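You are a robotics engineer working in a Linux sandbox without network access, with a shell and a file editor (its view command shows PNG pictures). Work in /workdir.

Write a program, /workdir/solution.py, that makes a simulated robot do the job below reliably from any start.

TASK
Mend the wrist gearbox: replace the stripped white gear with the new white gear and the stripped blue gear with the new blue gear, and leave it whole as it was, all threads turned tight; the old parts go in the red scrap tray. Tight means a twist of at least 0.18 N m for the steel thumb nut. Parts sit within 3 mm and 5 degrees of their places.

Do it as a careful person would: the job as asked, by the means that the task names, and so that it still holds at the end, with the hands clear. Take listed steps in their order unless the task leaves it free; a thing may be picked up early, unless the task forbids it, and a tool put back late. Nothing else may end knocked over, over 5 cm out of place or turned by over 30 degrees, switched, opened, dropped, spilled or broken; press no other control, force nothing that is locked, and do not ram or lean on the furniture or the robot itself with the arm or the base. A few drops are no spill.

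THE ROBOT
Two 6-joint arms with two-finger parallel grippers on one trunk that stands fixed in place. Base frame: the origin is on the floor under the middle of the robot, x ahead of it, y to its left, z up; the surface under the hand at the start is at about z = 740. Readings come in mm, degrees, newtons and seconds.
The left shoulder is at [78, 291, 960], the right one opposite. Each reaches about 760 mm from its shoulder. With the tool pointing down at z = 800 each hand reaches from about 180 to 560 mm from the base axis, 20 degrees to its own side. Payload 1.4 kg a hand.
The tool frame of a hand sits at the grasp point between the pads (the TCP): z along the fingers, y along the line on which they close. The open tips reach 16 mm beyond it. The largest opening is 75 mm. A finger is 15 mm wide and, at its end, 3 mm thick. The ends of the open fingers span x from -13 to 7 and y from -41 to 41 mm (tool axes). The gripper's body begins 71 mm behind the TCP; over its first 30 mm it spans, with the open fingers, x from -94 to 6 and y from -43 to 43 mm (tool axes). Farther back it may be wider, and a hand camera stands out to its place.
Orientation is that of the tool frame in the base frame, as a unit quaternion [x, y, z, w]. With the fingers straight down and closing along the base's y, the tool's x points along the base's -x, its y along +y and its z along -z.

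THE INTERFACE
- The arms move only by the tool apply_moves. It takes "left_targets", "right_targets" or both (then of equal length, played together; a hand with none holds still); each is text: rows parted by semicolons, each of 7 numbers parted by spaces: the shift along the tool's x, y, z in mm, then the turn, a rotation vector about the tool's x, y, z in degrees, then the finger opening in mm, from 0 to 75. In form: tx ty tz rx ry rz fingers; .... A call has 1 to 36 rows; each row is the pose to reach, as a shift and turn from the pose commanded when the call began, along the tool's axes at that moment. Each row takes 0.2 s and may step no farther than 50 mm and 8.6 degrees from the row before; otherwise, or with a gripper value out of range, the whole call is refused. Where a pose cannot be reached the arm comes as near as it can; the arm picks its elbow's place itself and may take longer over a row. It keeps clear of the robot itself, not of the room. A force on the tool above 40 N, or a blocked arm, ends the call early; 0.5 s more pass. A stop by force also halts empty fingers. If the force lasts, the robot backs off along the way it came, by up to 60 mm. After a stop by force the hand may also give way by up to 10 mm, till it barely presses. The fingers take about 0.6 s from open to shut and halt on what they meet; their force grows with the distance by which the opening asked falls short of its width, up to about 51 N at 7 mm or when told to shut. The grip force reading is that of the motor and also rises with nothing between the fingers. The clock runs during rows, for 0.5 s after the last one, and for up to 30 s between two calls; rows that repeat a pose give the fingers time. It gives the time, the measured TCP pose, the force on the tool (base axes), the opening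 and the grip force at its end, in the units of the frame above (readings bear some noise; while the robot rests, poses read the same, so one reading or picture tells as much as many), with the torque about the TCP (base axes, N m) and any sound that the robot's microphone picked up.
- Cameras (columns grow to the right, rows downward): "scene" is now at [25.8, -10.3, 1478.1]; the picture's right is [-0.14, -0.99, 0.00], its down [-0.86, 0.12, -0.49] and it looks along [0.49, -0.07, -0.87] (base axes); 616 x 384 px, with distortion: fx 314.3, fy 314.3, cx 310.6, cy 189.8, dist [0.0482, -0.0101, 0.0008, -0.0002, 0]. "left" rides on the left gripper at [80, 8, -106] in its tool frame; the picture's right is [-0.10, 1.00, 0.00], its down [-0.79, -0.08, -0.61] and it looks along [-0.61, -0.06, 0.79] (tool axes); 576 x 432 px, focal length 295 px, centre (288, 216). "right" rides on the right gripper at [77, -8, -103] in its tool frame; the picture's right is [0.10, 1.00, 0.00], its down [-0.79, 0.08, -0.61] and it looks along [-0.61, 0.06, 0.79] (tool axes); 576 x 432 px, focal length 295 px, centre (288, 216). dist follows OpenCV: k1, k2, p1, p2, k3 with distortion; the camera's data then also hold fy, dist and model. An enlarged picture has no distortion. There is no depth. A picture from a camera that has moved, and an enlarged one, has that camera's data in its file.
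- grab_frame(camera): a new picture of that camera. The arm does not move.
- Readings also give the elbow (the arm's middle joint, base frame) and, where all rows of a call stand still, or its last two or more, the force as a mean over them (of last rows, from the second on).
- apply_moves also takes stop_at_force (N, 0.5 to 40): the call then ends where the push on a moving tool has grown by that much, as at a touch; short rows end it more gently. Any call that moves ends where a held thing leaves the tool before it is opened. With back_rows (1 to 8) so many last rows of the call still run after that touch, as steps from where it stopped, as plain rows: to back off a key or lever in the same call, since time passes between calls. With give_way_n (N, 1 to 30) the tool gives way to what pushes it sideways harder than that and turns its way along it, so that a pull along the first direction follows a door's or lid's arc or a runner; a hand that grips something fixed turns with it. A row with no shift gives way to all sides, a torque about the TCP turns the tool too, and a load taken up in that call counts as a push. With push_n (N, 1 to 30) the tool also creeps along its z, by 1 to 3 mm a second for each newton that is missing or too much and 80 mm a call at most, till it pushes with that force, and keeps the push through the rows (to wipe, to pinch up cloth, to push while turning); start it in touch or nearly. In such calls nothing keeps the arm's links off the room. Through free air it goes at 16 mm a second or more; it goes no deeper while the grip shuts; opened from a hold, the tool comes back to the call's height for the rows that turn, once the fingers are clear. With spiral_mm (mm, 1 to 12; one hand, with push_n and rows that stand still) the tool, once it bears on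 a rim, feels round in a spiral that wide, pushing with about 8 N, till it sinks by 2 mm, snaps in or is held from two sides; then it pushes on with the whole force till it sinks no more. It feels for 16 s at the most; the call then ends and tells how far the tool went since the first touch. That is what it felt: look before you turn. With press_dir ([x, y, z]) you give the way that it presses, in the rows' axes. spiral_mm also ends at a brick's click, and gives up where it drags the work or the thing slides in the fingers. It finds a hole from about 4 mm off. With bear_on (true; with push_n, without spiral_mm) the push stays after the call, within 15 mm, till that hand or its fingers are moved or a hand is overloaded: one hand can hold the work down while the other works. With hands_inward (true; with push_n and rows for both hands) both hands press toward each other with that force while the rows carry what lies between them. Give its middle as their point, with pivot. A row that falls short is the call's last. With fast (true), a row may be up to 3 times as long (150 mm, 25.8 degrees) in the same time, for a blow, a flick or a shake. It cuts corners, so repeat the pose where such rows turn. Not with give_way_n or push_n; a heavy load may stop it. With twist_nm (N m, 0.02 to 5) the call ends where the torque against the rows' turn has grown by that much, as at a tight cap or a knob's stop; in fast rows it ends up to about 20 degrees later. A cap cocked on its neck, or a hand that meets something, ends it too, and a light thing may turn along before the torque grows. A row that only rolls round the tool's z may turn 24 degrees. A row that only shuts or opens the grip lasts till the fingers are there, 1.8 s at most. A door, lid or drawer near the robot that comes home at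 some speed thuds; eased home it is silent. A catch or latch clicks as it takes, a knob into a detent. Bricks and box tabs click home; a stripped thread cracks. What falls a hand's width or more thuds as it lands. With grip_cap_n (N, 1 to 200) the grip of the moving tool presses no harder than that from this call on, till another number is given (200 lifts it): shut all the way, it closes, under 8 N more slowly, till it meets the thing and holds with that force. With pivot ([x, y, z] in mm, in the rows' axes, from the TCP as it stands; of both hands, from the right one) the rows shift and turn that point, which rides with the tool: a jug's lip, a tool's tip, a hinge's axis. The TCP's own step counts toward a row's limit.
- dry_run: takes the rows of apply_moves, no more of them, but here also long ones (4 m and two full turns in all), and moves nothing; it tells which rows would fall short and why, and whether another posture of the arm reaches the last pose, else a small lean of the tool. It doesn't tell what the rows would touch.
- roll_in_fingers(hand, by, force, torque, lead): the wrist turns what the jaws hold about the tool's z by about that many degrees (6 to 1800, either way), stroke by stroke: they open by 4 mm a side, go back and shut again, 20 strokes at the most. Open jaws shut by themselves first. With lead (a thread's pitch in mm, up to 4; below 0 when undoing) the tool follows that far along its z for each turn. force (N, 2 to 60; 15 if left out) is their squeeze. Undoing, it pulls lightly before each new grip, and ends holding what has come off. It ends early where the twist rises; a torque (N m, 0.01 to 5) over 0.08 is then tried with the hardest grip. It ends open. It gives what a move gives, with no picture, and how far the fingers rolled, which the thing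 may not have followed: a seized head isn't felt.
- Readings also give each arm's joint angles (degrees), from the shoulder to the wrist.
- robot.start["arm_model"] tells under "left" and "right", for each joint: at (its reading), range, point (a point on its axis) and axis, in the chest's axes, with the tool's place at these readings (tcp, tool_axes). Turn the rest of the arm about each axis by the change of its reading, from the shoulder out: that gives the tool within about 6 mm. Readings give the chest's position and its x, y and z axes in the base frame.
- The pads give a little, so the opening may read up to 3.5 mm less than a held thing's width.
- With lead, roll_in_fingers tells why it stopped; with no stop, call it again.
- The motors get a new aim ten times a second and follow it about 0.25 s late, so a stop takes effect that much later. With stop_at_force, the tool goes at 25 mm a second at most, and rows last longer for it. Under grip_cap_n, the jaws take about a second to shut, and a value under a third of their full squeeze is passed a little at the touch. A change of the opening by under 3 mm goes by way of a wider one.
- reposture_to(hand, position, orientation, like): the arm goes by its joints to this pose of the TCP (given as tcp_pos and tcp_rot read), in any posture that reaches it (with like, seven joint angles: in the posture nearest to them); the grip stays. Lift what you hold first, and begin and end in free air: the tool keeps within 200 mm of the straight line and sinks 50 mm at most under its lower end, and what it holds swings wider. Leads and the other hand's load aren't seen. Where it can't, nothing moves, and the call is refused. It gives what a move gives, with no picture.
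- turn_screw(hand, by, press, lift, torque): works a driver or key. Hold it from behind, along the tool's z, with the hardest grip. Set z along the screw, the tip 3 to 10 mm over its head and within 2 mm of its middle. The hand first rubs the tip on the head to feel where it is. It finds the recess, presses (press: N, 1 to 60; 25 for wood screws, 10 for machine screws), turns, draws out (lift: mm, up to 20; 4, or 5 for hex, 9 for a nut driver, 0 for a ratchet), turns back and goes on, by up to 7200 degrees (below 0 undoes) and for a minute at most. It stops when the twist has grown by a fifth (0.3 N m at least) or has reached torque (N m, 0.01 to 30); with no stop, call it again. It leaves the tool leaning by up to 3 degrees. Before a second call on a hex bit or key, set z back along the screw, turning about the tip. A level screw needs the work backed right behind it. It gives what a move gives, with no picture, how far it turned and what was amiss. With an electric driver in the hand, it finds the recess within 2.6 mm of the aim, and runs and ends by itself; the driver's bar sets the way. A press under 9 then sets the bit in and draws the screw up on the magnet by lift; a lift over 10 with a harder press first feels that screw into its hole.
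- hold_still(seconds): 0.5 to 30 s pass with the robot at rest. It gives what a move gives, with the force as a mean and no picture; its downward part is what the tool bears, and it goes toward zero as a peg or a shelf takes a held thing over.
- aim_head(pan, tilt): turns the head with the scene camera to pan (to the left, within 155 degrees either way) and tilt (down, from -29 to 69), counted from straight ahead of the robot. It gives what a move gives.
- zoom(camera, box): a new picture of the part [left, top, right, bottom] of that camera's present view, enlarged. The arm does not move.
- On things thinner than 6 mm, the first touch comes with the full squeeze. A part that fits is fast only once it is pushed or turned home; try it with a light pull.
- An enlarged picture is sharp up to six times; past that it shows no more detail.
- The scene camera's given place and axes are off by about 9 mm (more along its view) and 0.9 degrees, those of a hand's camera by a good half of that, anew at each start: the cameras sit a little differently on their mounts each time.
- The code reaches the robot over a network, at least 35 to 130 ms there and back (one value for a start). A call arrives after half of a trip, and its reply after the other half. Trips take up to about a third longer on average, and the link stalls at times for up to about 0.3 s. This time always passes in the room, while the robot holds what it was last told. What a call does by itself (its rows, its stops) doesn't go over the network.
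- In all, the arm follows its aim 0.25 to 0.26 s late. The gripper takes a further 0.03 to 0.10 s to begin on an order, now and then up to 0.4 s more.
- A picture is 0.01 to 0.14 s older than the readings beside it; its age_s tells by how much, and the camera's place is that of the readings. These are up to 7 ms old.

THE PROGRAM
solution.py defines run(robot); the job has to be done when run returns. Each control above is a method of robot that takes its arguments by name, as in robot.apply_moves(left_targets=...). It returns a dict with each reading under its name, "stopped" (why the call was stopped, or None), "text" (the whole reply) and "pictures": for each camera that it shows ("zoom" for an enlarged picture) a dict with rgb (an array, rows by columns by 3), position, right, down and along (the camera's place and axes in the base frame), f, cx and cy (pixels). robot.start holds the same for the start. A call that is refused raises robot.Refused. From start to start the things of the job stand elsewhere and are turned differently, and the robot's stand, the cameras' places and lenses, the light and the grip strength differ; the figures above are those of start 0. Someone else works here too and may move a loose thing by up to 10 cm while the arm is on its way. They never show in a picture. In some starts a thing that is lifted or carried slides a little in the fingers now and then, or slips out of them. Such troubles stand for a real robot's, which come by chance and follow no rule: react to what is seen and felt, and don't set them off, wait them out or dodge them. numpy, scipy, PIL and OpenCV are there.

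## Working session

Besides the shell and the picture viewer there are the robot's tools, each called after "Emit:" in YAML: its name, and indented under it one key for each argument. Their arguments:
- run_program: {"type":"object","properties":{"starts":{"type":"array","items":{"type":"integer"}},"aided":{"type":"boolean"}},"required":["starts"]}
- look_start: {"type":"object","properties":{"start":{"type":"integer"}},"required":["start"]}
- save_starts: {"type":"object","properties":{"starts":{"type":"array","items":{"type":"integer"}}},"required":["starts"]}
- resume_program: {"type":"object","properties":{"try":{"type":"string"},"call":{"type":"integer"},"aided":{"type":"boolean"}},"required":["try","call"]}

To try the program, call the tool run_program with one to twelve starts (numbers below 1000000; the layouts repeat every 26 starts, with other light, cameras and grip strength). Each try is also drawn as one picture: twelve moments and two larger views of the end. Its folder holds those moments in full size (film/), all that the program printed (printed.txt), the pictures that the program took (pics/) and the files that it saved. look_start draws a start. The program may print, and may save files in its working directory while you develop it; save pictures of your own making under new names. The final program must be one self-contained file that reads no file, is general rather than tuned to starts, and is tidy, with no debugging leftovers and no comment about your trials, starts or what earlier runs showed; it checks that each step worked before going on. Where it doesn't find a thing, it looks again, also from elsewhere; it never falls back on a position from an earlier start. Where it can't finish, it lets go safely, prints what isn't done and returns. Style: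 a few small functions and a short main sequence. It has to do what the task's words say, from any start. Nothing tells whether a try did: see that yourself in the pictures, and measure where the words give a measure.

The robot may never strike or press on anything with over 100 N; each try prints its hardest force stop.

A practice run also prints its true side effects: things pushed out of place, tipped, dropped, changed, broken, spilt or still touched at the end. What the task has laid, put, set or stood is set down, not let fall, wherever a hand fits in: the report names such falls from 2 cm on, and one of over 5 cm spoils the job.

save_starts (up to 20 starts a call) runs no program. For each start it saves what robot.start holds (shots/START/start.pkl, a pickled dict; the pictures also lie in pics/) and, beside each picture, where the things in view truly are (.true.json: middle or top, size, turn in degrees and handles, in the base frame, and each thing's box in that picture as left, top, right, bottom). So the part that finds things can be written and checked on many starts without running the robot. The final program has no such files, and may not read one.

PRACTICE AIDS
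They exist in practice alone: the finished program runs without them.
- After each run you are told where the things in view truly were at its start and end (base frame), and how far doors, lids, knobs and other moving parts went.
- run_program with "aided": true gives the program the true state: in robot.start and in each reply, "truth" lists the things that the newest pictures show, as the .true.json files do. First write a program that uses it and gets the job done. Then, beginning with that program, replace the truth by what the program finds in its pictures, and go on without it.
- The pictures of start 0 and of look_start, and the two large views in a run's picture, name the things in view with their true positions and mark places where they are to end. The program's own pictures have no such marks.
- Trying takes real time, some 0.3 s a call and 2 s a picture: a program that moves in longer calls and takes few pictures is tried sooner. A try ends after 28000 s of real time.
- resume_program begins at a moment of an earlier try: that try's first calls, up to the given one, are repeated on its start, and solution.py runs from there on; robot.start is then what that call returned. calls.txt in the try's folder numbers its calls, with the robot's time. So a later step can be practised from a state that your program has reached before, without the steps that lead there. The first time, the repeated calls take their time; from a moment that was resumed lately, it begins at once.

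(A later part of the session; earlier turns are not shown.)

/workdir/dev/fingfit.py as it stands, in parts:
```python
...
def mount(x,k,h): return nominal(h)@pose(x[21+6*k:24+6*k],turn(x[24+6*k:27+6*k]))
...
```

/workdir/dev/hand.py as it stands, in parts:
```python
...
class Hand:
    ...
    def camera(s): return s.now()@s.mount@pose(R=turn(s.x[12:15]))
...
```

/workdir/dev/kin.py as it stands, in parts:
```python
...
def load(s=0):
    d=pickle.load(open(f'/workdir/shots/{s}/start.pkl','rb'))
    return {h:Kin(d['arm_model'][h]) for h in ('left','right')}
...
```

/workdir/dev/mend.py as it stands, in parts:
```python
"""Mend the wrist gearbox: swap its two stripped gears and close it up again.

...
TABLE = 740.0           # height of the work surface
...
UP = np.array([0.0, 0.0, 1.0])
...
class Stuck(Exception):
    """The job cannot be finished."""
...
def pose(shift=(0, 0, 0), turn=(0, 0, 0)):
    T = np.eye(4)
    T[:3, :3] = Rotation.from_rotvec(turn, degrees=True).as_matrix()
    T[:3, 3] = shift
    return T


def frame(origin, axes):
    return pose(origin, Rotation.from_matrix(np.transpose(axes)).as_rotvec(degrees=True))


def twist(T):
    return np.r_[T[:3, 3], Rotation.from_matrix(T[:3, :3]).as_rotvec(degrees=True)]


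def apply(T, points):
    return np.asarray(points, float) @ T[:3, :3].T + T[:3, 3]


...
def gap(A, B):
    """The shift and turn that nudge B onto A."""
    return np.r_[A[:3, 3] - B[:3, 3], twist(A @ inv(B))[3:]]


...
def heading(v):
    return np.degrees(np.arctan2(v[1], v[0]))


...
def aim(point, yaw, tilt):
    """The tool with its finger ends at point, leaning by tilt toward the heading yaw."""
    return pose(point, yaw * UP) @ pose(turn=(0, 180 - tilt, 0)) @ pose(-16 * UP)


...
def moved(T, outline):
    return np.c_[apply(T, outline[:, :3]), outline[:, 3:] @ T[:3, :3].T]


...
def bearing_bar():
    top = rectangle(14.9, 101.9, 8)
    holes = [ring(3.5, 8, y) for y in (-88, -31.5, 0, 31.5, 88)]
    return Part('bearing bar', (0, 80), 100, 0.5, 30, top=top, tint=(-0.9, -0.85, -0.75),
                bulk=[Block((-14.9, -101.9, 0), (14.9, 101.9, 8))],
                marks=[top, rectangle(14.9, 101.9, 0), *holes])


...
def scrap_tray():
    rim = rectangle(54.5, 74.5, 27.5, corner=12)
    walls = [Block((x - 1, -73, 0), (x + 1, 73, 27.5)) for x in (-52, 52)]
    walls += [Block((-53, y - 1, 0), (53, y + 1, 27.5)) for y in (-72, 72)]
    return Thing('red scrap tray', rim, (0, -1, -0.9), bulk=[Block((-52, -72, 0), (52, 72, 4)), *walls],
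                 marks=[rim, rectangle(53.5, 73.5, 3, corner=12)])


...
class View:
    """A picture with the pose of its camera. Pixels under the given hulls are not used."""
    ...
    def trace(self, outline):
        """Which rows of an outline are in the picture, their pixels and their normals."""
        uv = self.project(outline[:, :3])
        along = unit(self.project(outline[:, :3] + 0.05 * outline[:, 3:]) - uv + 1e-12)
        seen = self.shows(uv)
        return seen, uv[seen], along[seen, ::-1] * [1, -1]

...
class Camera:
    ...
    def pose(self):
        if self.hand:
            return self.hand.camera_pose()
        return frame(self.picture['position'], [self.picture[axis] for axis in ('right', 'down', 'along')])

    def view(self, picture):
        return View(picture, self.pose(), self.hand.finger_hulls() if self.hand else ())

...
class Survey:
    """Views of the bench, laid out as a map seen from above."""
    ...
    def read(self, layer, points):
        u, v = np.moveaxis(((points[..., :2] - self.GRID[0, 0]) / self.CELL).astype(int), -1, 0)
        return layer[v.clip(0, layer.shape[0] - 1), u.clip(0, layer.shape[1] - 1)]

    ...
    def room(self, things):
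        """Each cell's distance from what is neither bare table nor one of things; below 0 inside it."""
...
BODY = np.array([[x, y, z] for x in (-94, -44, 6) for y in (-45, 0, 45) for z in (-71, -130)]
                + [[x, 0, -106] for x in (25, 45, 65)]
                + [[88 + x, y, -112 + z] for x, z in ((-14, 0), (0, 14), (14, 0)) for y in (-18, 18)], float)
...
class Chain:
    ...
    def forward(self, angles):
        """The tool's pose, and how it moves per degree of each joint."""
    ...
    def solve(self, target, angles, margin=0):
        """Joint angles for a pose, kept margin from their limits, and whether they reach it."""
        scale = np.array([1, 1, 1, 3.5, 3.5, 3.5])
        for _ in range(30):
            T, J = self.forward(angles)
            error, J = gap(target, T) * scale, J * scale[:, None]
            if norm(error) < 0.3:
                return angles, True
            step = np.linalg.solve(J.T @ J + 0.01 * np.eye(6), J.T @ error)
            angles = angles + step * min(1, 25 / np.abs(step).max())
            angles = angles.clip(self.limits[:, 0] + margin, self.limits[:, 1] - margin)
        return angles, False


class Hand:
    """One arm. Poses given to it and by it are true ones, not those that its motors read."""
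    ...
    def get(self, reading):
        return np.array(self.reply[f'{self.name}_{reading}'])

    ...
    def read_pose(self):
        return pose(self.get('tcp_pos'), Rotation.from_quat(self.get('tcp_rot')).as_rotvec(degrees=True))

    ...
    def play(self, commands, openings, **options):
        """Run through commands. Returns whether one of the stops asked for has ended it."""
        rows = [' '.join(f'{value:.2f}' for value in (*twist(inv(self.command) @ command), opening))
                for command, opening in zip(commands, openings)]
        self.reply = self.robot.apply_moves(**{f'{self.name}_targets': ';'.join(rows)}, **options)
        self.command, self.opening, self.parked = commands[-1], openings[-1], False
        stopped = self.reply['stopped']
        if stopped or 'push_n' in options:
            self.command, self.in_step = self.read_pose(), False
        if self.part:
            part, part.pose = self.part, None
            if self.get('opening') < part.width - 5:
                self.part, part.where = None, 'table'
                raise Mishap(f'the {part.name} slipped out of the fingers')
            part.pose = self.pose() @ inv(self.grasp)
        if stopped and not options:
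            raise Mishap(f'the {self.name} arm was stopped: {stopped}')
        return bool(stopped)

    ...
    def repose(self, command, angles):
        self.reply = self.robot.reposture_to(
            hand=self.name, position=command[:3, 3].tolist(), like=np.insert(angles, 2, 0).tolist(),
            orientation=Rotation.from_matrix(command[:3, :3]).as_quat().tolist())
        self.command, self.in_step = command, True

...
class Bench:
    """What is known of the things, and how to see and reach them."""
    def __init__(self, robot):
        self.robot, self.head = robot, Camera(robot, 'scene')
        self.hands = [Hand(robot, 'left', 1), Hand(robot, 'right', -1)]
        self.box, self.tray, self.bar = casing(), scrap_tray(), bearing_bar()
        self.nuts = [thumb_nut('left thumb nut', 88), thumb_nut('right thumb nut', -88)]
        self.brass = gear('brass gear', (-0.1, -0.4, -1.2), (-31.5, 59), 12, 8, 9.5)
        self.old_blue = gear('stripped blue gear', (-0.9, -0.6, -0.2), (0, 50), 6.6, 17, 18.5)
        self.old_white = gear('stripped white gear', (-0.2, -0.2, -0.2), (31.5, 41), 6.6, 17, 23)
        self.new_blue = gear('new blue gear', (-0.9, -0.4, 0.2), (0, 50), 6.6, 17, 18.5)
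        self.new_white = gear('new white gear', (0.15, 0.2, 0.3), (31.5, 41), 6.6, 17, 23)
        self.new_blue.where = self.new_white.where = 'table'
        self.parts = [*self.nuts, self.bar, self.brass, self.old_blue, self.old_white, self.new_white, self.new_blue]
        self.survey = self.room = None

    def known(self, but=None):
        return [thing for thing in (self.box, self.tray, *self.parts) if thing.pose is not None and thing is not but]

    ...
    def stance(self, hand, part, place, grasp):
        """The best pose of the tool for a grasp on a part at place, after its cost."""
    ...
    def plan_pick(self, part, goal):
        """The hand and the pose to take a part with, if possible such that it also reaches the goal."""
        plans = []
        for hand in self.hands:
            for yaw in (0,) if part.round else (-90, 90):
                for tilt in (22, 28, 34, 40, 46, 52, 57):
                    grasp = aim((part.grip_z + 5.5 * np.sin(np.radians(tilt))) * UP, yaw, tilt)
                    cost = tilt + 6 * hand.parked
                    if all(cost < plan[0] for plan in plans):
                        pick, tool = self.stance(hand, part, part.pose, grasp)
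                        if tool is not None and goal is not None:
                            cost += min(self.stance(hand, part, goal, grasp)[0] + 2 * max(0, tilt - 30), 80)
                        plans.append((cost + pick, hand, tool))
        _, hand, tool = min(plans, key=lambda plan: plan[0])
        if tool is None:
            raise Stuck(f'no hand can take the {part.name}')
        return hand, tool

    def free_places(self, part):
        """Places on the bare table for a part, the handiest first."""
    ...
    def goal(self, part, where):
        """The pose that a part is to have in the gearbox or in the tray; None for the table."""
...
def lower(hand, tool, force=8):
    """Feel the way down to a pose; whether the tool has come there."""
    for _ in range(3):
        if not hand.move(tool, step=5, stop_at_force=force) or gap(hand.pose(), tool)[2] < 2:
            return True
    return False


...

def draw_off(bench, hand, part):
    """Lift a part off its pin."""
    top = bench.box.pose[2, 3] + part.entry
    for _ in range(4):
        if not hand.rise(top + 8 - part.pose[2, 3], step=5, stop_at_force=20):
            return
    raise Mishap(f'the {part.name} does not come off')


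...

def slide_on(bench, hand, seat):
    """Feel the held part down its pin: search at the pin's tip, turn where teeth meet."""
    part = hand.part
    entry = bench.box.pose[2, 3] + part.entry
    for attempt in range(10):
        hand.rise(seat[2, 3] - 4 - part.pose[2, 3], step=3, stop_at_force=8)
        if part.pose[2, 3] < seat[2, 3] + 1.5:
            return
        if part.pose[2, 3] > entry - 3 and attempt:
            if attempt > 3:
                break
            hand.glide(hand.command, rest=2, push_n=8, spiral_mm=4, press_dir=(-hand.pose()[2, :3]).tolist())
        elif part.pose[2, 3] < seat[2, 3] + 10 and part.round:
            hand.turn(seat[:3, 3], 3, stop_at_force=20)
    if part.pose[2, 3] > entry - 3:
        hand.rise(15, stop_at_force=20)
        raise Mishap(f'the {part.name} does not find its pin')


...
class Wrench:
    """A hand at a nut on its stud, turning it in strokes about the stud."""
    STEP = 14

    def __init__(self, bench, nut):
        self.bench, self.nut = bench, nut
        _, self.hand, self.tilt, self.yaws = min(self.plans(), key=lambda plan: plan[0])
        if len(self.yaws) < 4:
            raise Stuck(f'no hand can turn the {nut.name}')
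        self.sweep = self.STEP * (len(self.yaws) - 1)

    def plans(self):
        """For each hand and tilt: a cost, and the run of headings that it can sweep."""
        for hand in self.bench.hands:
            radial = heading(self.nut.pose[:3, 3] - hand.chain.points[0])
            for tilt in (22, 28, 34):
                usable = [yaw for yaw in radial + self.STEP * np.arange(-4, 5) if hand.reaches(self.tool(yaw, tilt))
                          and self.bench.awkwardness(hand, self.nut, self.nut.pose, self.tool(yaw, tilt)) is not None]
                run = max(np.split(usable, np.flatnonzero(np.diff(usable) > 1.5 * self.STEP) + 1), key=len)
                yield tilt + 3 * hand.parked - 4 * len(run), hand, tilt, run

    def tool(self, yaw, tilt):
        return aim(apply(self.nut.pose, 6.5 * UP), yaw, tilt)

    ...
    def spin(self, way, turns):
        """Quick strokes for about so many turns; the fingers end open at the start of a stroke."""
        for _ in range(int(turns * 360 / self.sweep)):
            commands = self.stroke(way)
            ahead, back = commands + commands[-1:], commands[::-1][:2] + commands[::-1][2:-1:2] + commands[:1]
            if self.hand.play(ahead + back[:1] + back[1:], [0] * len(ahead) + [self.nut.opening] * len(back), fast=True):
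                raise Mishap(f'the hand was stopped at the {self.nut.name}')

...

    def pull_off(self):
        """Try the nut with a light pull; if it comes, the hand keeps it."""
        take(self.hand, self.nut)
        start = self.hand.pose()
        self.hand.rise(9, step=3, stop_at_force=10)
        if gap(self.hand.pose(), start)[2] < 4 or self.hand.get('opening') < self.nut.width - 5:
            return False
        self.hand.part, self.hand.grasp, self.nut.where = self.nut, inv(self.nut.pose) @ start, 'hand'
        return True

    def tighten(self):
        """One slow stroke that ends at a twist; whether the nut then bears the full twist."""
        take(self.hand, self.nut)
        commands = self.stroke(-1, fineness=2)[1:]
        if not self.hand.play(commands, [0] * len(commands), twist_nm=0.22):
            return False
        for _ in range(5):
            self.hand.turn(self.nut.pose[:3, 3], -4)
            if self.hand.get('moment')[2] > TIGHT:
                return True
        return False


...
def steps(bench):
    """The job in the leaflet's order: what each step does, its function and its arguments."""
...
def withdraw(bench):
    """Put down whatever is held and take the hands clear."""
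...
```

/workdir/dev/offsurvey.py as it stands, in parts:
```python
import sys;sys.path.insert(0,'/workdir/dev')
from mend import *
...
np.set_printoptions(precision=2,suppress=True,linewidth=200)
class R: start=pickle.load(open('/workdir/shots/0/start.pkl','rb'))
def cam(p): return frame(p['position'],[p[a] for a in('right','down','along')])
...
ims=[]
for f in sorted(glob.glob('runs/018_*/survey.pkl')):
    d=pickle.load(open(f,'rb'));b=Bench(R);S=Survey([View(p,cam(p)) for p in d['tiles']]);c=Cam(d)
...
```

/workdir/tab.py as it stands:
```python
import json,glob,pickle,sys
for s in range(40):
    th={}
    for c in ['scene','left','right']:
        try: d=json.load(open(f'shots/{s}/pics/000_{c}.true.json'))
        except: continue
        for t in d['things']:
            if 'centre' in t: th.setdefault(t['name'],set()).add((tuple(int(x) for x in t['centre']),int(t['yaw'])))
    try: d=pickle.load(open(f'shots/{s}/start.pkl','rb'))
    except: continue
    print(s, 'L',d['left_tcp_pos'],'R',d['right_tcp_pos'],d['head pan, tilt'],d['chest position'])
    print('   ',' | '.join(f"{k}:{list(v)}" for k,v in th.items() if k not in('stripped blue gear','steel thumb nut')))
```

```bash
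cd /workdir; python3 - <<'E'
s=open('dev/mend.py').read()
s=s.replace("rim, (0, -1, -0.9)","rim, (0, -0.7, -0.65)").replace("(-0.9, -0.4, 0.2)","(-0.9, -0.45, 0.1)").replace("(0.15, 0.2, 0.3)","(0.23, 0.27, 0.33)")
open('dev/mend.py','w').write(s)
E
cat > dev/offplan.py <<'E'
import sys;sys.path.insert(0,'/workdir/dev')
from mend import *
import pickle,glob,time
np.set_printoptions(precision=0,suppress=True,linewidth=200)
class R: start=pickle.load(open('/workdir/shots/0/start.pkl','rb'))
def cam(p): return frame(p['position'],[p[a] for a in('right','down','along')])
def desc(h,t): return '%s y%.0f t%.0f'%(h.name[0],heading(-t[:3,0]),np.degrees(np.arccos(-t[2,2])))
for f in sorted(glob.glob('runs/018_*/survey.pkl')):
    d=pickle.load(open(f,'rb'));b=Bench(R);b.survey=Survey([View(p,cam(p)) for p in d['tiles']])
    tr={t['name']:np.array(t['centre']) for t in d['truth'] if 'centre' in t}
    for t,n in((b.box,'bearing bar'),(b.tray,'red scrap tray'),(b.new_white,'white gear'),(b.new_blue,'blue gear')): t.pose=pose((*tr[n][:2],TABLE))
    for p in b.parts:
        if p.where=='gearbox': p.pose=b.box.pose@p.seat
    b.room=b.survey.room(b.known());out=[f[9:16],str(b.box.pose[1,3])];t0=time.time()
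    def use(h):
        for o in b.hands: o.parked=o is not h
    def aside(h,p,g):
        for place in b.free_places(p):
            c,t=b.stance(h,p,place,g)
            if c<25: p.pose=t@inv(g);p.where='table';return '%s %s'%(p.pose[:2,3],desc(h,t))
        raise Stuck('no room '+p.name)
    try:
      for name,fn,*a in steps(b):
        if fn in(unscrew,screw_on):
            w=Wrench(b,a[0]);use(w.hand);out.append('W:%s t%d %.0f..%.0f'%(w.hand.name[0],w.tilt,w.yaws[0],w.yaws[-1]))
            if fn is unscrew: out.append(aside(w.hand,a[0],inv(a[0].pose)@w.tool(w.yaws[0],w.tilt)))
            else: a[0].pose=b.box.pose@a[0].seat
        elif fn is bring and a[0].where!=a[1]:
            p,where=a;out.append('\n   '+p.name+':')
            for k in range(3):
                h,t=b.plan_pick(p,b.goal(p,where));use(h);g=inv(p.pose)@t;out.append(desc(h,t)+' ->')
                t2=None if where=='table' else b.stance(h,p,b.goal(p,where),g)[1]
                if t2 is None: out.append(aside(h,p,g))
                else: p.pose=b.goal(p,where);p.where=where;out.append(desc(h,t2))
                if p.where==where: break
    except Stuck as e: out.append('STUCK '+str(e))
    print(' '.join(out).replace('\n   ','|').replace('stripped','s').replace(' gear','').replace(' thumb nut','N').replace('bearing ',''),'%.0fs'%(time.time()-t0))
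E
python3 dev/offplan.py
```

```text
start52 50.0 W:l t22 -77..35 [385.  20.] l y-32 t22 W:l t22 -94..18 [340.  60.] l y-64 t22 |bar: l y-90 t22 -> [310. -80.] l y-90 t22 |brass: r y45 t22 -> [400. 100.] r y30 t22 |s blue: r y15 t28 -> r y15 t28 |s white: r y30 t28 -> r y-0 t28 |new white: l y-0 t22 -> l y-15 t22 |new blue: l y-15 t22 -> l y-0 t22 |brass: r y30 t22 -> r y45 t22 |bar: l y-90 t22 -> l y-90 t22 |leftN: l y-30 t22 -> l y-15 t22 W:l t22 -77..35 |rightN: l y-60 t22 -> l y-30 t22 W:r t22 -25..87 8s
start53 -100.0 W:l t22 -92..20 [385. -60.] l y-32 t22 W:r t22 -41..71 [340. -20.] r y64 t22 |bar: r y90 t22 -> [ 310. -160.] r y90 t22 |brass: r y45 t22 -> [ 385. -140.] r y30 t22 |s blue: r y15 t22 -> r y0 t22 |s white: r y15 t22 -> r y-15 t22 |new white: r y30 t22 -> r y15 t22 |new blue: r y15 t28 -> r y15 t28 |brass: r y30 t22 -> r y45 t22 |bar: r y90 t22 -> r y90 t22 |leftN: r y30 t22 -> r y30 t22 W:r t22 -22..90 |rightN: r y60 t22 -> r y15 t22 W:r t22 -41..71 10s
start57 -150.0 W:r t22 -27..85 [385. -80.] r y18 t22 W:r t22 -48..64 [340. -40.] r y27 t22 |bar: r y90 t22 -> [ 310. -180.] r y90 t22 |brass: r y45 t22 -> [415. -20.] r y30 t22 |s blue: r y15 t22 -> r y-15 t22 |s white: r y15 t22 -> r y-15 t22 |new white: r y30 t34 -> r y15 t34 |new blue: r y45 t46 -> r y15 t46 |brass: r y30 t22 -> r y45 t22 |bar: r y90 t22 -> r y90 t22 |leftN: r y30 t22 -> r y15 t22 W:r t22 -27..85 |rightN: r y30 t22 -> r y-0 t22 W:r t22 -48..64 11s
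start60 -100.0 W:l t22 -92..20 [400. -40.] l y-32 t22 W:r t22 -41..71 [340. -20.] r y64 t22 |bar: r y90 t22 -> [385. 120.] r y90 t22 |brass: r y45 t22 -> [ 400. -160.] r y15 t22 |s blue: r y15 t22 -> r y0 t22 |s white: r y15 t22 -> r y-15 t22 |new white: r y45 t22 -> r y15 t22 |new blue: l y-0 t34 -> l y-15 t34 |brass: r y15 t22 -> r y45 t22 |bar: r y90 t22 -> r y90 t22 |leftN: r y30 t22 -> r y30 t22 W:r t22 -22..90 |rightN: r y60 t22 -> r y15 t22 W:r t22 -41..71 11s
start62 -50.0 W:l t22 -87..25 [385. -20.] l y-27 t22 W:r t22 -35..77 [340. -60.] r y70 t22 |bar: r y90 t22 -> [325. 100.] r y90 t22 |brass: r y45 t22 -> [ 400. -100.] r y15 t22 |s blue: r y15 t22 -> r y0 t22 |s white: r y15 t22 -> r y0 t22 |new white: l y-0 t22 -> l y-30 t22 |new blue: l y-15 t28 -> l y-0 t28 |brass: r y15 t22 -> r y45 t22 |bar: r y90 t22 -> r y90 t22 |leftN: r y30 t22 -> r y30 t22 W:l t22 -87..25 |rightN: r y60 t22 -> r y15 t22 W:r t22 -35..77 8s
start65 50.0 W:l t22 -77..35 [385.  20.] l y-32 t22 W:l t22 -94..18 [340.  60.] l y-64 t22 |bar: l y-90 t22 -> [310. -80.] l y-90 t22 |brass: r y45 t22 -> [385. -60.] r y30 t22 |s blue: r y15 t28 -> r y15 t28 |s white: r y30 t28 -> r y-0 t28 |new white: l y-30 t22 -> l y-15 t22 |new blue: l y15 t22 -> l y0 t22 |brass: r y30 t22 -> r y45 t22 |bar: l y-90 t22 -> l y-90 t22 |leftN: l y-30 t22 -> l y-15 t22 W:l t22 -77..35 |rightN: l y-60 t22 -> l y-30 t22 W:r t22 -25..87 5s
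start68 -150.0 W:r t22 -27..85 [385. -80.] r y18 t22 W:r t22 -48..64 [340. -40.] r y27 t22 |bar: r y90 t22 -> [ 310. -180.] r y90 t22 |brass: r y45 t22 -> [415. -20.] r y30 t22 |s blue: r y15 t22 -> r y-15 t22 |s white: r y15 t22 -> r y-15 t22 |new white: STUCK no hand can take the new white 8s
start69 -100.0 W:l t22 -92..20 [355. -80.] l y-62 t22 W:r t22 -41..71 [340. -20.] r y64 t22 |bar: r y90 t22 -> [ 325. -220.] r y90 t22 |brass: r y45 t22 -> [385.  40.] r y30 t22 |s blue: r y15 t22 -> r y0 t22 |s white: r y15 t22 -> r y-15 t22 |new white: r y30 t22 -> r y15 t22 |new blue: r y-0 t34 -> r y15 t34 |brass: r y30 t22 -> r y45 t22 |bar: r y90 t22 -> r y90 t22 |leftN: r y60 t22 -> r y30 t22 W:r t22 -22..90 |rightN: r y60 t22 -> r y15 t22 W:r t22 -41..71 12s
start71 -50.0 W:l t22 -87..25 [385. -20.] l y-27 t22 W:r t22 -35..77 [340. -60.] r y10 t22 |bar: r y90 t22 -> [325. 100.] r y90 t22 |brass: r y45 t22 -> [ 400. -100.] r y15 t22 |s blue: r y15 t22 -> r y0 t22 |s white: r y15 t22 -> r y0 t22 |new white: l y-0 t22 -> l y-30 t22 |new blue: r y30 t28 -> r y15 t28 |brass: r y15 t22 -> r y45 t22 |bar: r y90 t22 -> r y90 t22 |leftN: r y30 t22 -> r y30 t22 W:l t22 -87..25 |rightN: r y15 t22 -> r y15 t22 W:r t22 -35..77 6s
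start72 -150.0 W:r t22 -27..85 [400. -80.] r y18 t22 W:r t22 -48..64 [ 340. -100.] r y27 t22 |bar: r y90 t22 -> [ 385. -240.] r y90 t22 |brass: r y45 t22 -> [430.  -0.] r y30 t22 |s blue: r y15 t22 -> r y-15 t22 |s white: r y15 t22 -> r y-15 t22 |new white: r y30 t28 -> r y15 t28 |new blue: r y30 t22 -> r y15 t22 |brass: r y30 t22 -> r y45 t22 |bar: r y90 t22 -> r y90 t22 |leftN: r y30 t22 -> r y15 t22 W:r t22 -27..85 |rightN: r y30 t22 -> r y-0 t22 W:r t22 -48..64 8s
start74 50.0 W:l t22 -77..35 [385.  20.] l y-32 t22 W:l t22 -94..18 [340.  60.] l y-64 t22 |bar: l y-90 t22 -> [310. -80.] l y-90 t22 |brass: r y45 t22 -> [400. 100.] r y30 t22 |s blue: r y15 t28 -> r y15 t28 |s white: r y30 t28 -> r y-0 t28 |new white: l y-0 t22 -> l y-15 t22 |new blue: l y-0 t22 -> l y-0 t22 |brass: r y30 t22 -> r y45 t22 |bar: l y-90 t22 -> l y-90 t22 |leftN: l y-30 t22 -> l y-15 t22 W:l t22 -77..35 |rightN: l y-60 t22 -> l y-30 t22 W:r t22 -25..87 8s
start77 50.0 W:l t22 -77..35 [400.  20.] l y-32 t22 W:l t22 -94..18 [355. -20.] l y-34 t22 |bar: l y-90 t22 -> [415. 180.] l y-90 t22 |brass: r y45 t22 -> [385. -80.] r y30 t22 |s blue: r y15 t28 -> r y15 t28 |s white: r y30 t28 -> r y-0 t28 |new white: l y-0 t28 -> l y-15 t28 |new blue: l y-0 t22 -> l y-0 t22 |brass: l y-30 t22 -> l y-60 t22 |bar: l y-90 t22 -> l y-90 t22 |leftN: l y-30 t22 -> l y-15 t22 W:l t22 -77..35 |rightN: l y-30 t22 -> l y-30 t22 W:r t22 -25..87 8s
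```

```bash
cd /workdir; cat > /tmp/t.py <<'E'
import sys;sys.path.insert(0,'/workdir/dev')
from mend import *
import pickle
np.set_printoptions(precision=0,suppress=True,linewidth=200)
class R: start=pickle.load(open('/workdir/shots/0/start.pkl','rb'))
b=Bench(R);h=b.hands[0];print(h.chain.limits.T,h.chain.rest); print(h.chain.points)
for yaw in(-20,):
  for tilt in(34,40,46,52,57,62,66,70):
    for z in (23,30,100,150):
        t=aim((747,54,TABLE+z+5.5*np.sin(np.radians(tilt))),yaw,tilt)
        a,ok=h.chain.solve(t,h.chain.rest)
        print(yaw,tilt,z,ok,a,gap(t,h.chain.forward(a)[0]),'body %.0f'%(apply(t,BODY)[:,2].min()-TABLE))
E
python3 /tmp/t.py; python3 tab.py | grep -A1 -E "^(2[0-5]) " | grep white | cut -c1-90
```

```text
[[-148.  -88.    2.  -88.    2. -118.]
 [ 173.  118.  175.   88.  178.  118.]] [27.  9. 90. 81. 90. 27.]
[[  60.  300.  919.]
 [  78.  291.  960.]
 [ 114.  272. 1221.]
 [ 338.  158. 1241.]
 [ 373.  140. 1167.]
 [ 338.  158. 1131.]]
-20 34 23 False [20. 91.  3. 50. 90. -0.] [ 79. -28.   5.   1.   1.  -0.] body 71
-20 34 30 False [20. 91.  3. 51. 90. -0.] [ 80. -29.   7.   1.   1.  -0.] body 78
-20 34 100 False [20. 85.  2. 58. 90. -0.] [ 87. -31.  18.   1.   1.  -0.] body 148
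-20 34 150 False [20. 80.  2. 62. 90. -0.] [ 97. -35.  29.   1.   1.  -0.] body 198
-20 40 23 False [20. 89. 10. 39. 90. -0.] [ 54. -19.   2.   1.   2.  -0.] body 57
-20 40 30 False [20. 89.  8. 41. 90. -0.] [ 56. -20.   3.   0.   1.  -0.] body 64
-20 40 100 False [20. 85.  2. 51. 90. -0.] [ 65. -23.  13.   0.   1.  -0.] body 134
-20 40 150 False [20. 81.  2. 56. 90. -0.] [ 73. -26.  21.   0.   1.  -0.] body 184
-20 46 23 False [20. 82. 27. 24. 90. -0.] [ 39. -14.   1.   0.   1.  -0.] body 42
-20 46 30 False [20. 81. 27. 25. 90. -0.] [ 39. -14.   2.   0.   1.  -0.] body 49
-20 46 100 False [20. 86.  2. 45. 90. -0.] [ 44. -16.   8.   0.   1.  -0.] body 119
-20 46 150 False [20. 81.  2. 50. 90. -0.] [ 51. -18.  14.   0.   1.  -0.] body 169
-20 52 23 False [20. 81. 32. 14. 90. -0.] [22. -8. -0.  0.  0. -0.] body 26
-20 52 30 False [20. 82. 30. 16. 90. -0.] [21. -8.  0.  0.  0. -0.] body 33
-20 52 100 False [20. 83. 11. 33. 90. -0.] [21. -7.  3.  0.  1. -0.] body 103
-20 52 150 False [20. 83.  2. 43. 90. -0.] [ 31. -11.   8.   0.   1.  -0.] body 153
-20 57 23 False [20. 89. 19. 15. 90. -0.] [ 3. -1. -0.  0.  0. -0.] body 12
-20 57 30 False [20. 89. 18. 16. 90. -0.] [ 2. -1. -0.  0.  0. -0.] body 19
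-20 57 100 False [20. 78. 25. 19. 90. -0.] [ 6. -2.  1.  0.  1. -0.] body 89
-20 57 150 False [20. 80.  9. 34. 90. -0.] [13. -5.  3.  0.  0. -0.] body 139
-20 62 23 True [20. 82. 38. -2. 90. -0.] [ 0. -0. -0.  0.  0. -0.] body -2
-20 62 30 True [20. 81. 38. -1. 90. -0.] [ 0. -0. -0.  0.  0. -0.] body 5
-20 62 100 True [20. 74. 37.  7. 90. -0.] [ 0. -0.  0.  0.  0. -0.] body 75
-20 62 150 True [20. 73. 27. 18. 90. -0.] [ 0. -0.  0.  0.  0. -0.] body 125
-20 66 23 True [ 20.  80.  46. -12.  90.  -0.] [ 0. -0. -0.  0.  0. -0.] body -13
-20 66 30 True [ 20.  79.  47. -11.  90.  -0.] [ 0. -0. -0.  0.  0. -0.] body -6
-20 66 100 True [20. 70. 47. -4. 90. -0.] [ 0. -0.  0.  0.  0. -0.] body 64
-20 66 150 True [20. 67. 43.  5. 90. -0.] [ 0. -0.  0.  0.  0. -0.] body 114
-20 70 23 True [ 20.  79.  52. -21.  90.  -0.] [ 0. -0. -0.  0.  0. -0.] body -24
-20 70 30 True [ 20.  78.  52. -20.  90.  -0.] [ 0. -0. -0.  0.  0. -0.] body -17
-20 70 100 True [ 20.  68.  55. -13.  90.  -0.] [ 0. -0. -0.  0.  0. -0.] body 53
-20 70 150 True [20. 64. 52. -6. 90. -0.] [ 0. -0.  0.  0.  0. -0.] body 103
    white gear:[((428, 125, 759), 53)] | blue gear:[((348, -31, 755), -97)] | brass gear:[
    white gear:[((384, 214, 759), -122)] | blue gear:[((373, 60, 755), -54)] | brass gear:
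    white gear:[((583, 217, 759), 102)] | blue gear:[((575, 387, 755), -38)] | brass gear:
    white gear:[((561, 195, 759), 28)] | blue gear:[((406, 109, 755), -82)] | brass gear:[
    white gear:[((502, 131, 759), -155)] | blue gear:[((619, 343, 755), -173)] | brass gea
    white gear:[((621, 284, 759), -72)] | blue gear:[((337, 60, 755), -159)] | brass gear:
```

Emit:
look_start:
  start: 16

```text
clock: 0.0
left_tcp_pos: [271.3, 37.7, 1000.2]
left_tcp_rot: [0.002, 1.0, -0.001, 0.002]
left_ft_force: [-1.6, 0.0, 0.7]
left_moment: [-0.01, 0.0, -0.01]
left_opening: 74.9
left_finger_force: 0.1
left_joint angles: [45.8, 21.1, 0.0, 74.8, 83.9, 90.1, 45.6]
left_elbow: [140.0, 217.0, 1206.0]
right_tcp_pos: [299.7, -256.6, 1000.3]
right_tcp_rot: [-0.001, 1.0, 0.002, 0.0]
right_ft_force: [-0.1, -0.3, -1.0]
right_moment: [-0.02, -0.03, 0.0]
right_opening: 74.9
right_finger_force: 0.0
right_joint angles: [8.6, 3.4, 0.0, 96.5, 80.1, 89.8, 8.5]
right_elbow: [95.0, -295.0, 1224.0]
chest position: [0.1, 0.1, 960.1]
chest axes: [[1.0, -0.0004, 0.0], [0.0004, 1.0, 0.0], [0.0, 0.0, 1.0]]
head pan, tilt: [-14.0, 51.3]
pictures: runs/019_start16/pics/000_scene.png, runs/019_start16/pics/000_right.png, runs/019_start16/pics/000_left.png
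```

View /workdir/runs/019_start16/pics/000_scene.png

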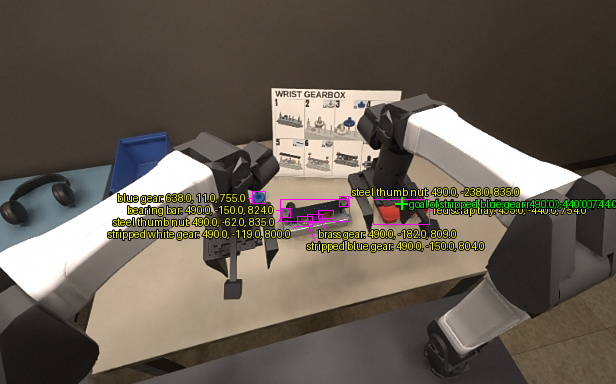

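```bash
cd /workdir; python3 - <<'E'
s=open('dev/mend.py').read()
s=s.replace("""            step = np.linalg.solve(J.T @ J + 0.01 * np.eye(6), J.T @ error)
            angles = angles + step * min(1, 25 / np.abs(step).max())
""","""            angles = angles + np.linalg.solve(J.T @ J + (0.002 + 0.0005 * error @ error) * np.eye(6), J.T @ error)
""")
s=s.replace("(22, 28, 34, 40, 46, 52, 57)","(22, 28, 34, 40, 46, 52, 57, 61)")
open('dev/mend.py','w').write(s)
E
python3 /tmp/t.py | grep " 23 "; python3 dev/offplan.py | grep start68
cat > dev/harness.py <<'E'
"""Development wrapper: logs, overlays, checkpoints."""
import sys,os,json,pickle,time,traceback
sys.path.insert(0,'/workdir/dev')
import numpy as np, cv2
import mend
from mend import *
np.set_printoptions(precision=1,suppress=True,linewidth=220)
LOG=open('log.txt','a')
class G: robot=None; n=0; clock=0; truth=None; bench=None; shots=0; gy=None
def log(*a): print('%4d %5.0f'%(G.n,G.clock),*a,file=LOG,flush=True)
class Proxy:
    def __getattr__(s,name):
        if name.startswith('__'): raise AttributeError(name)
        f=getattr(G.robot,name)
        if name in('start','Refused'): return f
        def call(**k):
            try: r=f(**k)
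            except G.robot.Refused as e:
                log('REFUSED',name,str(e)[:200]);raise
            G.n+=1;G.clock=r.get('clock',G.clock)
            if r.get('truth'): G.truth=r['truth']
            if name in('apply_moves','reposture_to'):
                h=k.get('hand') or ('left' if 'left_targets' in k else 'right')
                rows=k.get(h+'_targets','').split(';')
                extra=[l for l in r['text'].split('\n') if not l.startswith(('left_','right_','clock','chest','head pan'))]
                extra=' '.join(extra).replace('Moved.','')
                log('  .',h[0],name[:3],len(rows),' '.join('%.0f'%float(v) for v in rows[-1].split()),{a:b for a,b in k.items() if a in('stop_at_force','twist_nm','push_n','fast','grip_cap_n')} or '','=>',np.array(r[h+'_tcp_pos']),'o',r[h+'_opening'],'F',np.array(r[h+'_ft_force']).round(),'Mz',r[h+'_moment'][2],extra[:260])
            return r
        return call
def true_of(thing,place):
    if not G.truth: return ''
    name=thing.name.replace('new ','').replace('left ','steel ').replace('right ','steel ')
    ts=[np.array(t['centre']) for t in G.truth if t['name']==name and 'centre' in t]
    if G.gy is None:
        for t in G.truth:
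            if t['name']=='bearing bar': G.gy=round(t['centre'][1]/50)*50
    if not ts or G.bench.box.pose is None or G.gy is None: return ''
    top=max([thing.height]+[r.high for r in thing.rods])
    est=apply(inv(G.bench.box.pose)@place,top/2*UP)+(490,G.gy,740)
    t=min(ts,key=lambda t:norm(t-est))
    return 'est-true %s'%(est-t)
def overlay(view,outline,T,tag):
    im=view.image.clip(0,255).astype(np.uint8)[...,::-1].copy()
    seen,uv,n=view.trace(moved(T,outline))
    for p in uv: cv2.circle(im,(int(round(p[0]*16)),int(round(p[1]*16))),6,(0,255,0),-1,cv2.LINE_AA,4)
    cv2.putText(im,tag,(4,14),0,.45,(0,255,255),1)
    os.makedirs('ov',exist_ok=True);cv2.imwrite('ov/%04d.jpg'%G.n,im)
_fit=mend.fit
def fit_(views,outline,guess,doubt):
    r=_fit(views,outline,guess,doubt);G.last=(r,twist(inv(guess)@r[0]))
    overlay(views[-1],outline,r[0],'%d %.2f'%(G.n,r[1]));return r
mend.fit=fit_
_see=Bench.see
def see(b,camera,thing,guess,doubt):
    T,s=_see(b,camera,thing,guess,doubt)
    log('see',camera.name,thing.name,'%.2f'%s,T[:3,3],'lean',gap(T,pose(turn=heading(T[:3,0])*UP))[3:5],'d',gap(T,guess),true_of(thing,T));return T,s
Bench.see=see
_cor=Hand.correct
def cor(h,*a):
    before=h.pose()
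    try: _cor(h,*a)
    finally: log('orient',h.name,'%.2f'%G.last[0][1],'d',gap(h.pose(),before),'off',gap(h.pose(),h.read_pose()))
Hand.correct=cor
_fm=Hand.find_mount
def fm(h):
    try: _fm(h)
    finally: log('mount',h.name,'%.2f'%G.last[0][1],h.mount[:3,3])
Hand.find_mount=fm
def traced(owner,name):
    f=getattr(owner,name)
    def g(*a,**k):
        log('>',name,*[getattr(x,'name',x) for x in a if isinstance(x,(str,Thing,Hand,int,float))])
        r=f(*a,**k)
        for h in G.bench.hands:
            if h.part and h.part.pose is not None and name in('line_up','slide_on','draw_off','pull_off'):
                log('<',name,h.part.name,'to seat',twist(inv(G.bench.box.pose@h.part.seat)@h.part.pose))
        return r
    setattr(owner,name,g)
for o,ns in((mend,'pick put install line_up slide_on set_down lay_aside draw_off release check_tray'),(Wrench,'approach spin pull_off tighten'),(Bench,'find')):
    for n in ns.split():
        if hasattr(o,n): traced(o,n)
def say(*a): log('PRINT',*a);print(G.n,*a)
mend.print=say
def run(robot):
    G.robot=robot;cfg=json.load(open('/workdir/dev/cfg.json'));t0=time.time()
    if cfg.get('resume'):
        bench,i,G.n,G.gy=pickle.load(open('/workdir/'+cfg['resume'],'rb'))
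    else: bench,i=Bench(Proxy()),0
    G.bench=bench
    todo=list(steps(bench))
    try:
        for k in range(i,min(len(todo),cfg.get('until',99))):
            name,fn,*a=todo[k]
            keep=bench.survey
            pickle.dump((bench,k,G.n,G.gy),open('ck%02d.pkl'%k,'wb'))
            log('==== STEP',k,name,'real %.0f'%(time.time()-t0));fn(bench,*a)
        else: say('done')
    except (Mishap,Stuck,robot.Refused) as e: say('STOPPED in step',k,name,repr(e))
    except Exception: say('CRASH in step',k,traceback.format_exc()[-900:]);return
    if cfg.get('until',99)==99: withdraw(bench)
    log('end real %.0f'%(time.time()-t0))
E
cat > solution.py <<'E'
import sys
sys.path.insert(0, '/workdir/dev')
import harness


def run(robot):
    harness.run(robot)
E
echo '{}' > dev/cfg.json; head -5 runs/017_start0/calls.txt | cut -c1-200; python3 -c "
import pickle;d=pickle.load(open('/workdir/runs/018_start52/survey.pkl','rb'));print(d['truth'][:2])"
```

```text
-20 34 23 False [20. 88. 14. 32. 90. -0.] [ 40. -14.   1.   4.  11.  -0.] body 71
-20 40 23 False [20. 89. 14. 29. 90. -0.] [ 30. -11.   1.   3.   8.  -0.] body 57
-20 46 23 False [20. 90. 14. 25. 90. -0.] [20. -7.  0.  2.  5. -0.] body 42
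-20 52 23 False [20. 87. 21. 18. 90. -0.] [12. -4. -0.  1.  2. -0.] body 26
-20 57 23 False [20. 91. 15. 17. 90. -0.] [ 2. -1. -0.  0.  0. -0.] body 12
-20 62 23 True [20. 82. 38. -2. 90. -0.] [ 0. -0. -0.  0.  0. -0.] body -2
-20 66 23 True [ 20.  80.  46. -12.  90.  -0.] [ 0. -0. -0.  0.  0. -0.] body -13
-20 70 23 True [ 20.  79.  52. -21.  90.  -0.] [ 0. -0. -0.  0.  0. -0.] body -24
start68 -150.0 W:r t22 -27..85 [385. -80.] r y18 t22 W:r t22 -48..64 [340. -40.] r y27 t22 |bar: r y90 t22 -> [ 310. -180.] r y90 t22 |brass: r y45 t22 -> [415. -20.] r y30 t22 |s blue: r y15 t22 -> r y-15 t22 |s white: r y15 t22 -> r y-15 t22 |new white: STUCK no hand can take the new white 5s
1 1.5 s reposture_to
2 3.2 s reposture_to
3 5.3 s apply_moves
4 6.7 s apply_moves
5 6.8 s zoom
[{'name': 'white gear', 'centre': [495.0, 230.0, 759.0], 'size': [48.0, 48.0, 38.0], 'yaw': -79.0, 'tilt': 0, 'foot_top_z': [740.0, 778.0]}, {'name': 'blue gear', 'centre': [401.0, 212.0, 755.0], 'size': [48.0, 48.0, 29.0], 'yaw': -150.0, 'tilt': 0, 'foot_top_z': [740.0, 769.0]}]
```

Emit:
run_program:
  starts: [0,57]
  aided: true

```text
start 0: the program ran to its end; ended at 60 s after 44 calls; force stops 0; side effects: none; picture: runs/020_start0/film.png
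truly, at the start (base frame, mm): white gear middle [495.0, 230.0, 759.0], turned -79.0 degrees; blue gear middle [401.0, 212.0, 755.0], turned -150.0 degrees; brass gear middle [490.0, 18.0, 809.0], turned -90.0 degrees; bearing bar middle [490.0, 50.0, 824.0], turned -90.0 degrees; steel thumb nut middle [490.0, 138.0, 835.0], turned -90.0 degrees; steel thumb nut middle [490.0, -38.0, 835.0], turned -90.0 degrees; stripped white gear middle [490.0, 82.0, 800.0], turned -90.0 degrees; stripped blue gear middle [490.0, 50.0, 804.0], turned -90.0 degrees; red scrap tray top [490.0, -240.0, 744.0], turned -90.0 degrees; red scrap tray middle [490.0, -240.0, 754.0], turned -90.0 degrees; leaflet middle [683.0, 128.0, 873.0], turned -99.0 degrees
truly, at the end (base frame, mm): white gear middle [495.0, 230.0, 759.0], turned -79.0 degrees; blue gear middle [401.0, 212.0, 755.0], turned -150.0 degrees; brass gear middle [490.0, 18.0, 809.0], turned -90.0 degrees; bearing bar middle [490.0, 50.0, 824.0], turned -90.0 degrees; steel thumb nut middle [490.0, 138.0, 835.0], turned -90.0 degrees; steel thumb nut middle [490.0, -38.0, 835.0], turned -90.0 degrees; stripped white gear middle [490.0, 82.0, 800.0], turned -90.0 degrees; stripped blue gear middle [490.0, 50.0, 804.0], turned -90.0 degrees; red scrap tray top [490.0, -240.0, 744.0], turned -90.0 degrees; red scrap tray middle [490.0, -240.0, 754.0], turned -90.0 degrees
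41 STOPPED in step 1 unscrew the left thumb nut Refused('row 14 steps farther than a row can; nothing moved')

start 57: the program ran to its end; ended at 61 s after 47 calls; force stops 0; side effects: none; picture: runs/020_start57/film.png
truly, at the start (base frame, mm): white gear middle [565.0, 20.0, 759.0], turned 180.0 degrees; blue gear middle [433.0, 227.0, 755.0], turned -168.0 degrees; brass gear middle [490.0, -182.0, 809.0], turned -90.0 degrees; bearing bar middle [490.0, -150.0, 824.0], turned -90.0 degrees; steel thumb nut middle [490.0, -62.0, 835.0], turned -90.0 degrees; steel thumb nut middle [490.0, -238.0, 835.0], turned -90.0 degrees; stripped white gear middle [490.0, -119.0, 800.0], turned -90.0 degrees; stripped blue gear middle [490.0, -150.0, 804.0], turned -90.0 degrees; red scrap tray top [490.0, -440.0, 744.0], turned -90.0 degrees; red scrap tray middle [490.0, -440.0, 754.0], turned -90.0 degrees
truly, at the end (base frame, mm): white gear middle [565.0, 20.0, 759.0], turned 180.0 degrees; blue gear middle [433.0, 227.0, 755.0], turned -168.0 degrees; brass gear middle [490.0, -182.0, 809.0], turned -90.0 degrees; bearing bar middle [490.0, -150.0, 824.0], turned -90.0 degrees; steel thumb nut middle [490.0, -62.0, 835.0], turned -90.0 degrees; steel thumb nut middle [490.0, -238.0, 835.0], turned -90.0 degrees; stripped white gear middle [490.0, -119.0, 800.0], turned -90.0 degrees; stripped blue gear middle [490.0, -150.0, 804.0], turned -90.0 degrees; red scrap tray top [490.0, -440.0, 744.0], turned -90.0 degrees; red scrap tray middle [490.0, -440.0, 754.0], turned -90.0 degrees
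44 STOPPED in step 1 unscrew the left thumb nut Refused('row 14 steps farther than a row can; nothing moved')
```

```bash
cd /workdir; cut -c1-200 runs/020_start0/log.txt; tail -3 runs/020_start0/calls.txt
```

```text
   0     0 ==== STEP 0 find the things real 0
   0     0 > find gearbox red scrap tray new white gear new blue gear
   1     1   . l rep 1   => [ 293.8  157.4 1000.3] o 75.1 F [-0.  0. -1.] Mz 0.02 
   2     4   . l app 12 55 312 49 0 -0 -15 75  => [239.1 470.6 949.5] o 75.1 F [1. 0. 2.] Mz 0.05 left joints allow a turn about the tool's z of: [90.0, -150.0]
   3     5   . r rep 1   => [ 260.6  -83.  1000.2] o 75.1 F [-0.  1. -0.] Mz 0.02 
   4     8   . r app 15 21 -387 51 -0 0 15 75  => [ 238.  -468.1  947.4] o 75.1 F [-2.  2. -1.] Mz -0.01 right joints allow a turn about the tool's z of: [150.0, -90.0]
   9    10 see scene gearbox 0.74 [484.9  47.4 735. ] lean [-0.  -0.1] d [ 4.9 -0.6 -5.  -0.  -0.1 -0.1] 
  10    10 see scene red scrap tray 0.81 [ 480.3 -241.4  741. ] lean [0.2 0.2] d [ 0.3 -1.4  1.   0.2  0.2 -0.1] est-true [-1.1  1.5  0.7]
  11    10 see scene new white gear 0.78 [489.7 226.8 734.6] lean [-0.2  0.3] d [ 1.7  0.8 -5.4 -0.2  0.3  4.5] est-true [ 2.8 -0.2 -5.4]
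  12    10 see scene new blue gear 0.76 [395.5 209.3 735.3] lean [-0.3  0.5] d [ 5.5  3.3 -4.7 -0.3  0.5 -6.6] est-true [ 2.6  0.2 -5.2]
  13    24   . r app 19 -29 513 49 -7 -21 -34 50  => [399.5  18.4 901.8] o 50.0 F [-1. -3. -1.] Mz 0.08 right joints allow a turn about the tool's z of: [90.0, -140.0]
  14    24 mount right 0.80 [  87.2   -9.7 -115.5]
  16    24 orient right 0.70 d [-11.3   2.    3.8   0.5   0.2  -0.1] off [-11.3   2.    3.8   0.5   0.2  -0.1]
  17    27   . r app 8 -57 -52 28 -20 0 -51 50  => [477.2 -10.1 897.2] o 50.0 F [5. 4. 0.] Mz -0.03 right joints allow a turn about the tool's z of: [160.0, -80.0]
  19    27 orient right 0.73 d [ 2.3 -2.1 -1.5  0.4 -0.8  0.2] off [-8.9  0.1  2.7  0.8 -0.7  0.1]
  20    30   . r app 10 -36 54 12 26 1 65 50  => [436.4  42.7 898.5] o 50.0 F [-2. -3. -1.] Mz 0.0 right joints allow a turn about the tool's z of: [80.0, -160.0]
  22    30 orient right 0.71 d [-0.1  0.3  0.1  0.2 -0.  -0.1] off [-9.7  1.2  2.9  0.9 -0.5 -0. ]
  23    36   . r app 19 193 -489 -119 6 1 18 50  => [ 250.2 -463.9  944.6] o 50.0 F [-3. -0. -1.] Mz 0.03 right joints allow a turn about the tool's z of: [160.0, -90.0]
  24    40   . l app 16 -50 -427 52 6 -22 30 50  => [397.9  71.2 900.3] o 50.0 F [-2.  1. -1.] Mz 0.02 left joints allow a turn about the tool's z of: [140.0, -100.0]
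  25    40 mount left 0.69 [ 79.4   4.5 -97.6]
  27    40 orient left 0.65 d [-10.8   1.4  -1.5  -0.8   3.    0.2] off [-10.8   1.4  -1.5  -0.8   3.    0.2]
  28    42   . l app 4 -41 -17 14 -8 -3 -17 50  => [436.6  43.3 904. ] o 50.0 F [-1.  2. -1.] Mz -0.06 left joints allow a turn about the tool's z of: [160.0, -80.0]
  30    42 orient left 0.63 d [ 0.5  1.7 -0.5 -0.1 -0.2 -0.1] off [-9.8  3.2 -2.9 -0.9  2.7  0.1]
  31    45   . l app 10 -33 52 16 26 0 65 50  => [470.2  96.5 902.5] o 50.0 F [-4.  2. -0.] Mz 0.0 left joints allow a turn about the tool's z of: [80.0, -160.0]
  33    45 orient left 0.69 d [ 0.1  0.4  0.7 -0.9 -1.2  0.2] off [-10.3   2.5  -1.3  -2.1   1.6   0.4]
  33    45 ==== STEP 1 unscrew the left thumb nut real 65
  33    45 > approach 1
  34    48   . l app 6 24 32 -14 -16 2 -41 38  => [488.6 132.8 907. ] o 38.0 F [ 2. -1.  1.] Mz 0.01 left joints allow a turn about the tool's z of: [120.0, -120.0]
  35    49   . l app 2 10 -1 24 -0 0 0 38  => [488.8 133.3 881.3] o 38.0 F [ 4. -1.  0.] Mz 0.06 left joints allow a turn about the tool's z of: [120.0, -120.0]
  37    49 orient left 0.72 d [ 0.  -3.8  1.2 -0.3 -0.  -0.3] off [-11.3  -0.7  -0.9  -2.4   1.5  -0.1]
  38    52   . l app 8 6 8 17 21 0 52 38  => [493.1 140.7 865.7] o 38.0 F [ 3. -1.  0.] Mz 0.05 left joints allow a turn about the tool's z of: [60.0, -180.0]
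  39    53   . l app 4 5 -0 14 0 0 -0 38 {'stop_at_force': 8} => [491.  142.3 850.4] o 38.0 F [-0. -1.  1.] Mz 0.02 left joints allow a turn about the tool's z of: [60.0, -180.0]
  40    54   . l app 1 0 0 0 0 0 -0 0  => [490.7 142.2 850.3] o 24.3 F [-1. -0.  1.] Mz 0.06 left joints allow a turn about the tool's z of: [60.0, -180.0]
  41    55   . l app 1 0 0 0 -0 0 -0 38  => [491.4 142.2 849.6] o 38.3 F [-2.  1. -1.] Mz 0.01 left joints allow a turn about the tool's z of: [60.0, -180.0]
  41    55 > spin 1 6.6
  41    55 REFUSED apply_moves row 14 steps farther than a row can; nothing moved
  41    55 PRINT STOPPED in step 1 unscrew the left thumb nut Refused('row 14 steps farther than a row can; nothing moved')
  42    57   . l app 2 -19 2 -52 0 0 -0 38  => [494.3 141.8 903.4] o 38.3 F [-3.  0. -0.] Mz 0.03 left joints allow a turn about the tool's z of: [60.0, -180.0]
  43    60   . l app 15 338 -168 -178 -33 3 -87 38  => [245.7 475.9 950.6] o 38.3 F [-1. -1. -1.] Mz 0.04 left joints allow a turn about the tool's z of: [90.0, -160.0]
  43    60 end real 81
41 55.4 s apply_moves
42 56.6 s apply_moves
43 60.2 s apply_moves
```

```bash
cd /workdir; python3 - <<'E'
s=open('dev/mend.py').read()
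s=s.replace("STEP = 14","STEP = 12").replace("np.arange(-4, 5)","np.arange(-5, 6)")
s=s.replace("""            ahead, back = commands + commands[-1:], commands[::-1][:2] + commands[::-1][2:-1:2] + commands[:1]
            if self.hand.play(ahead + back[:1] + back[1:], [0] * len(ahead) + [self.nut.opening] * len(back), fast=True):
""","""            ahead, back = [self.hand.command, *commands[1:], commands[-1]], [*commands[::-2], commands[0]]
            if self.hand.play(ahead + back, [0] * len(ahead) + [self.nut.opening] * len(back), fast=True):
""")
open('dev/mend.py','w').write(s)
s=open('dev/harness.py').read()
s=s.replace("('left_','right_','clock'","('left_','right_','left joints','right joints','clock'")
open('dev/harness.py','w').write(s)
E
echo '{}' > dev/cfg.json
```

```text
(no output)
```

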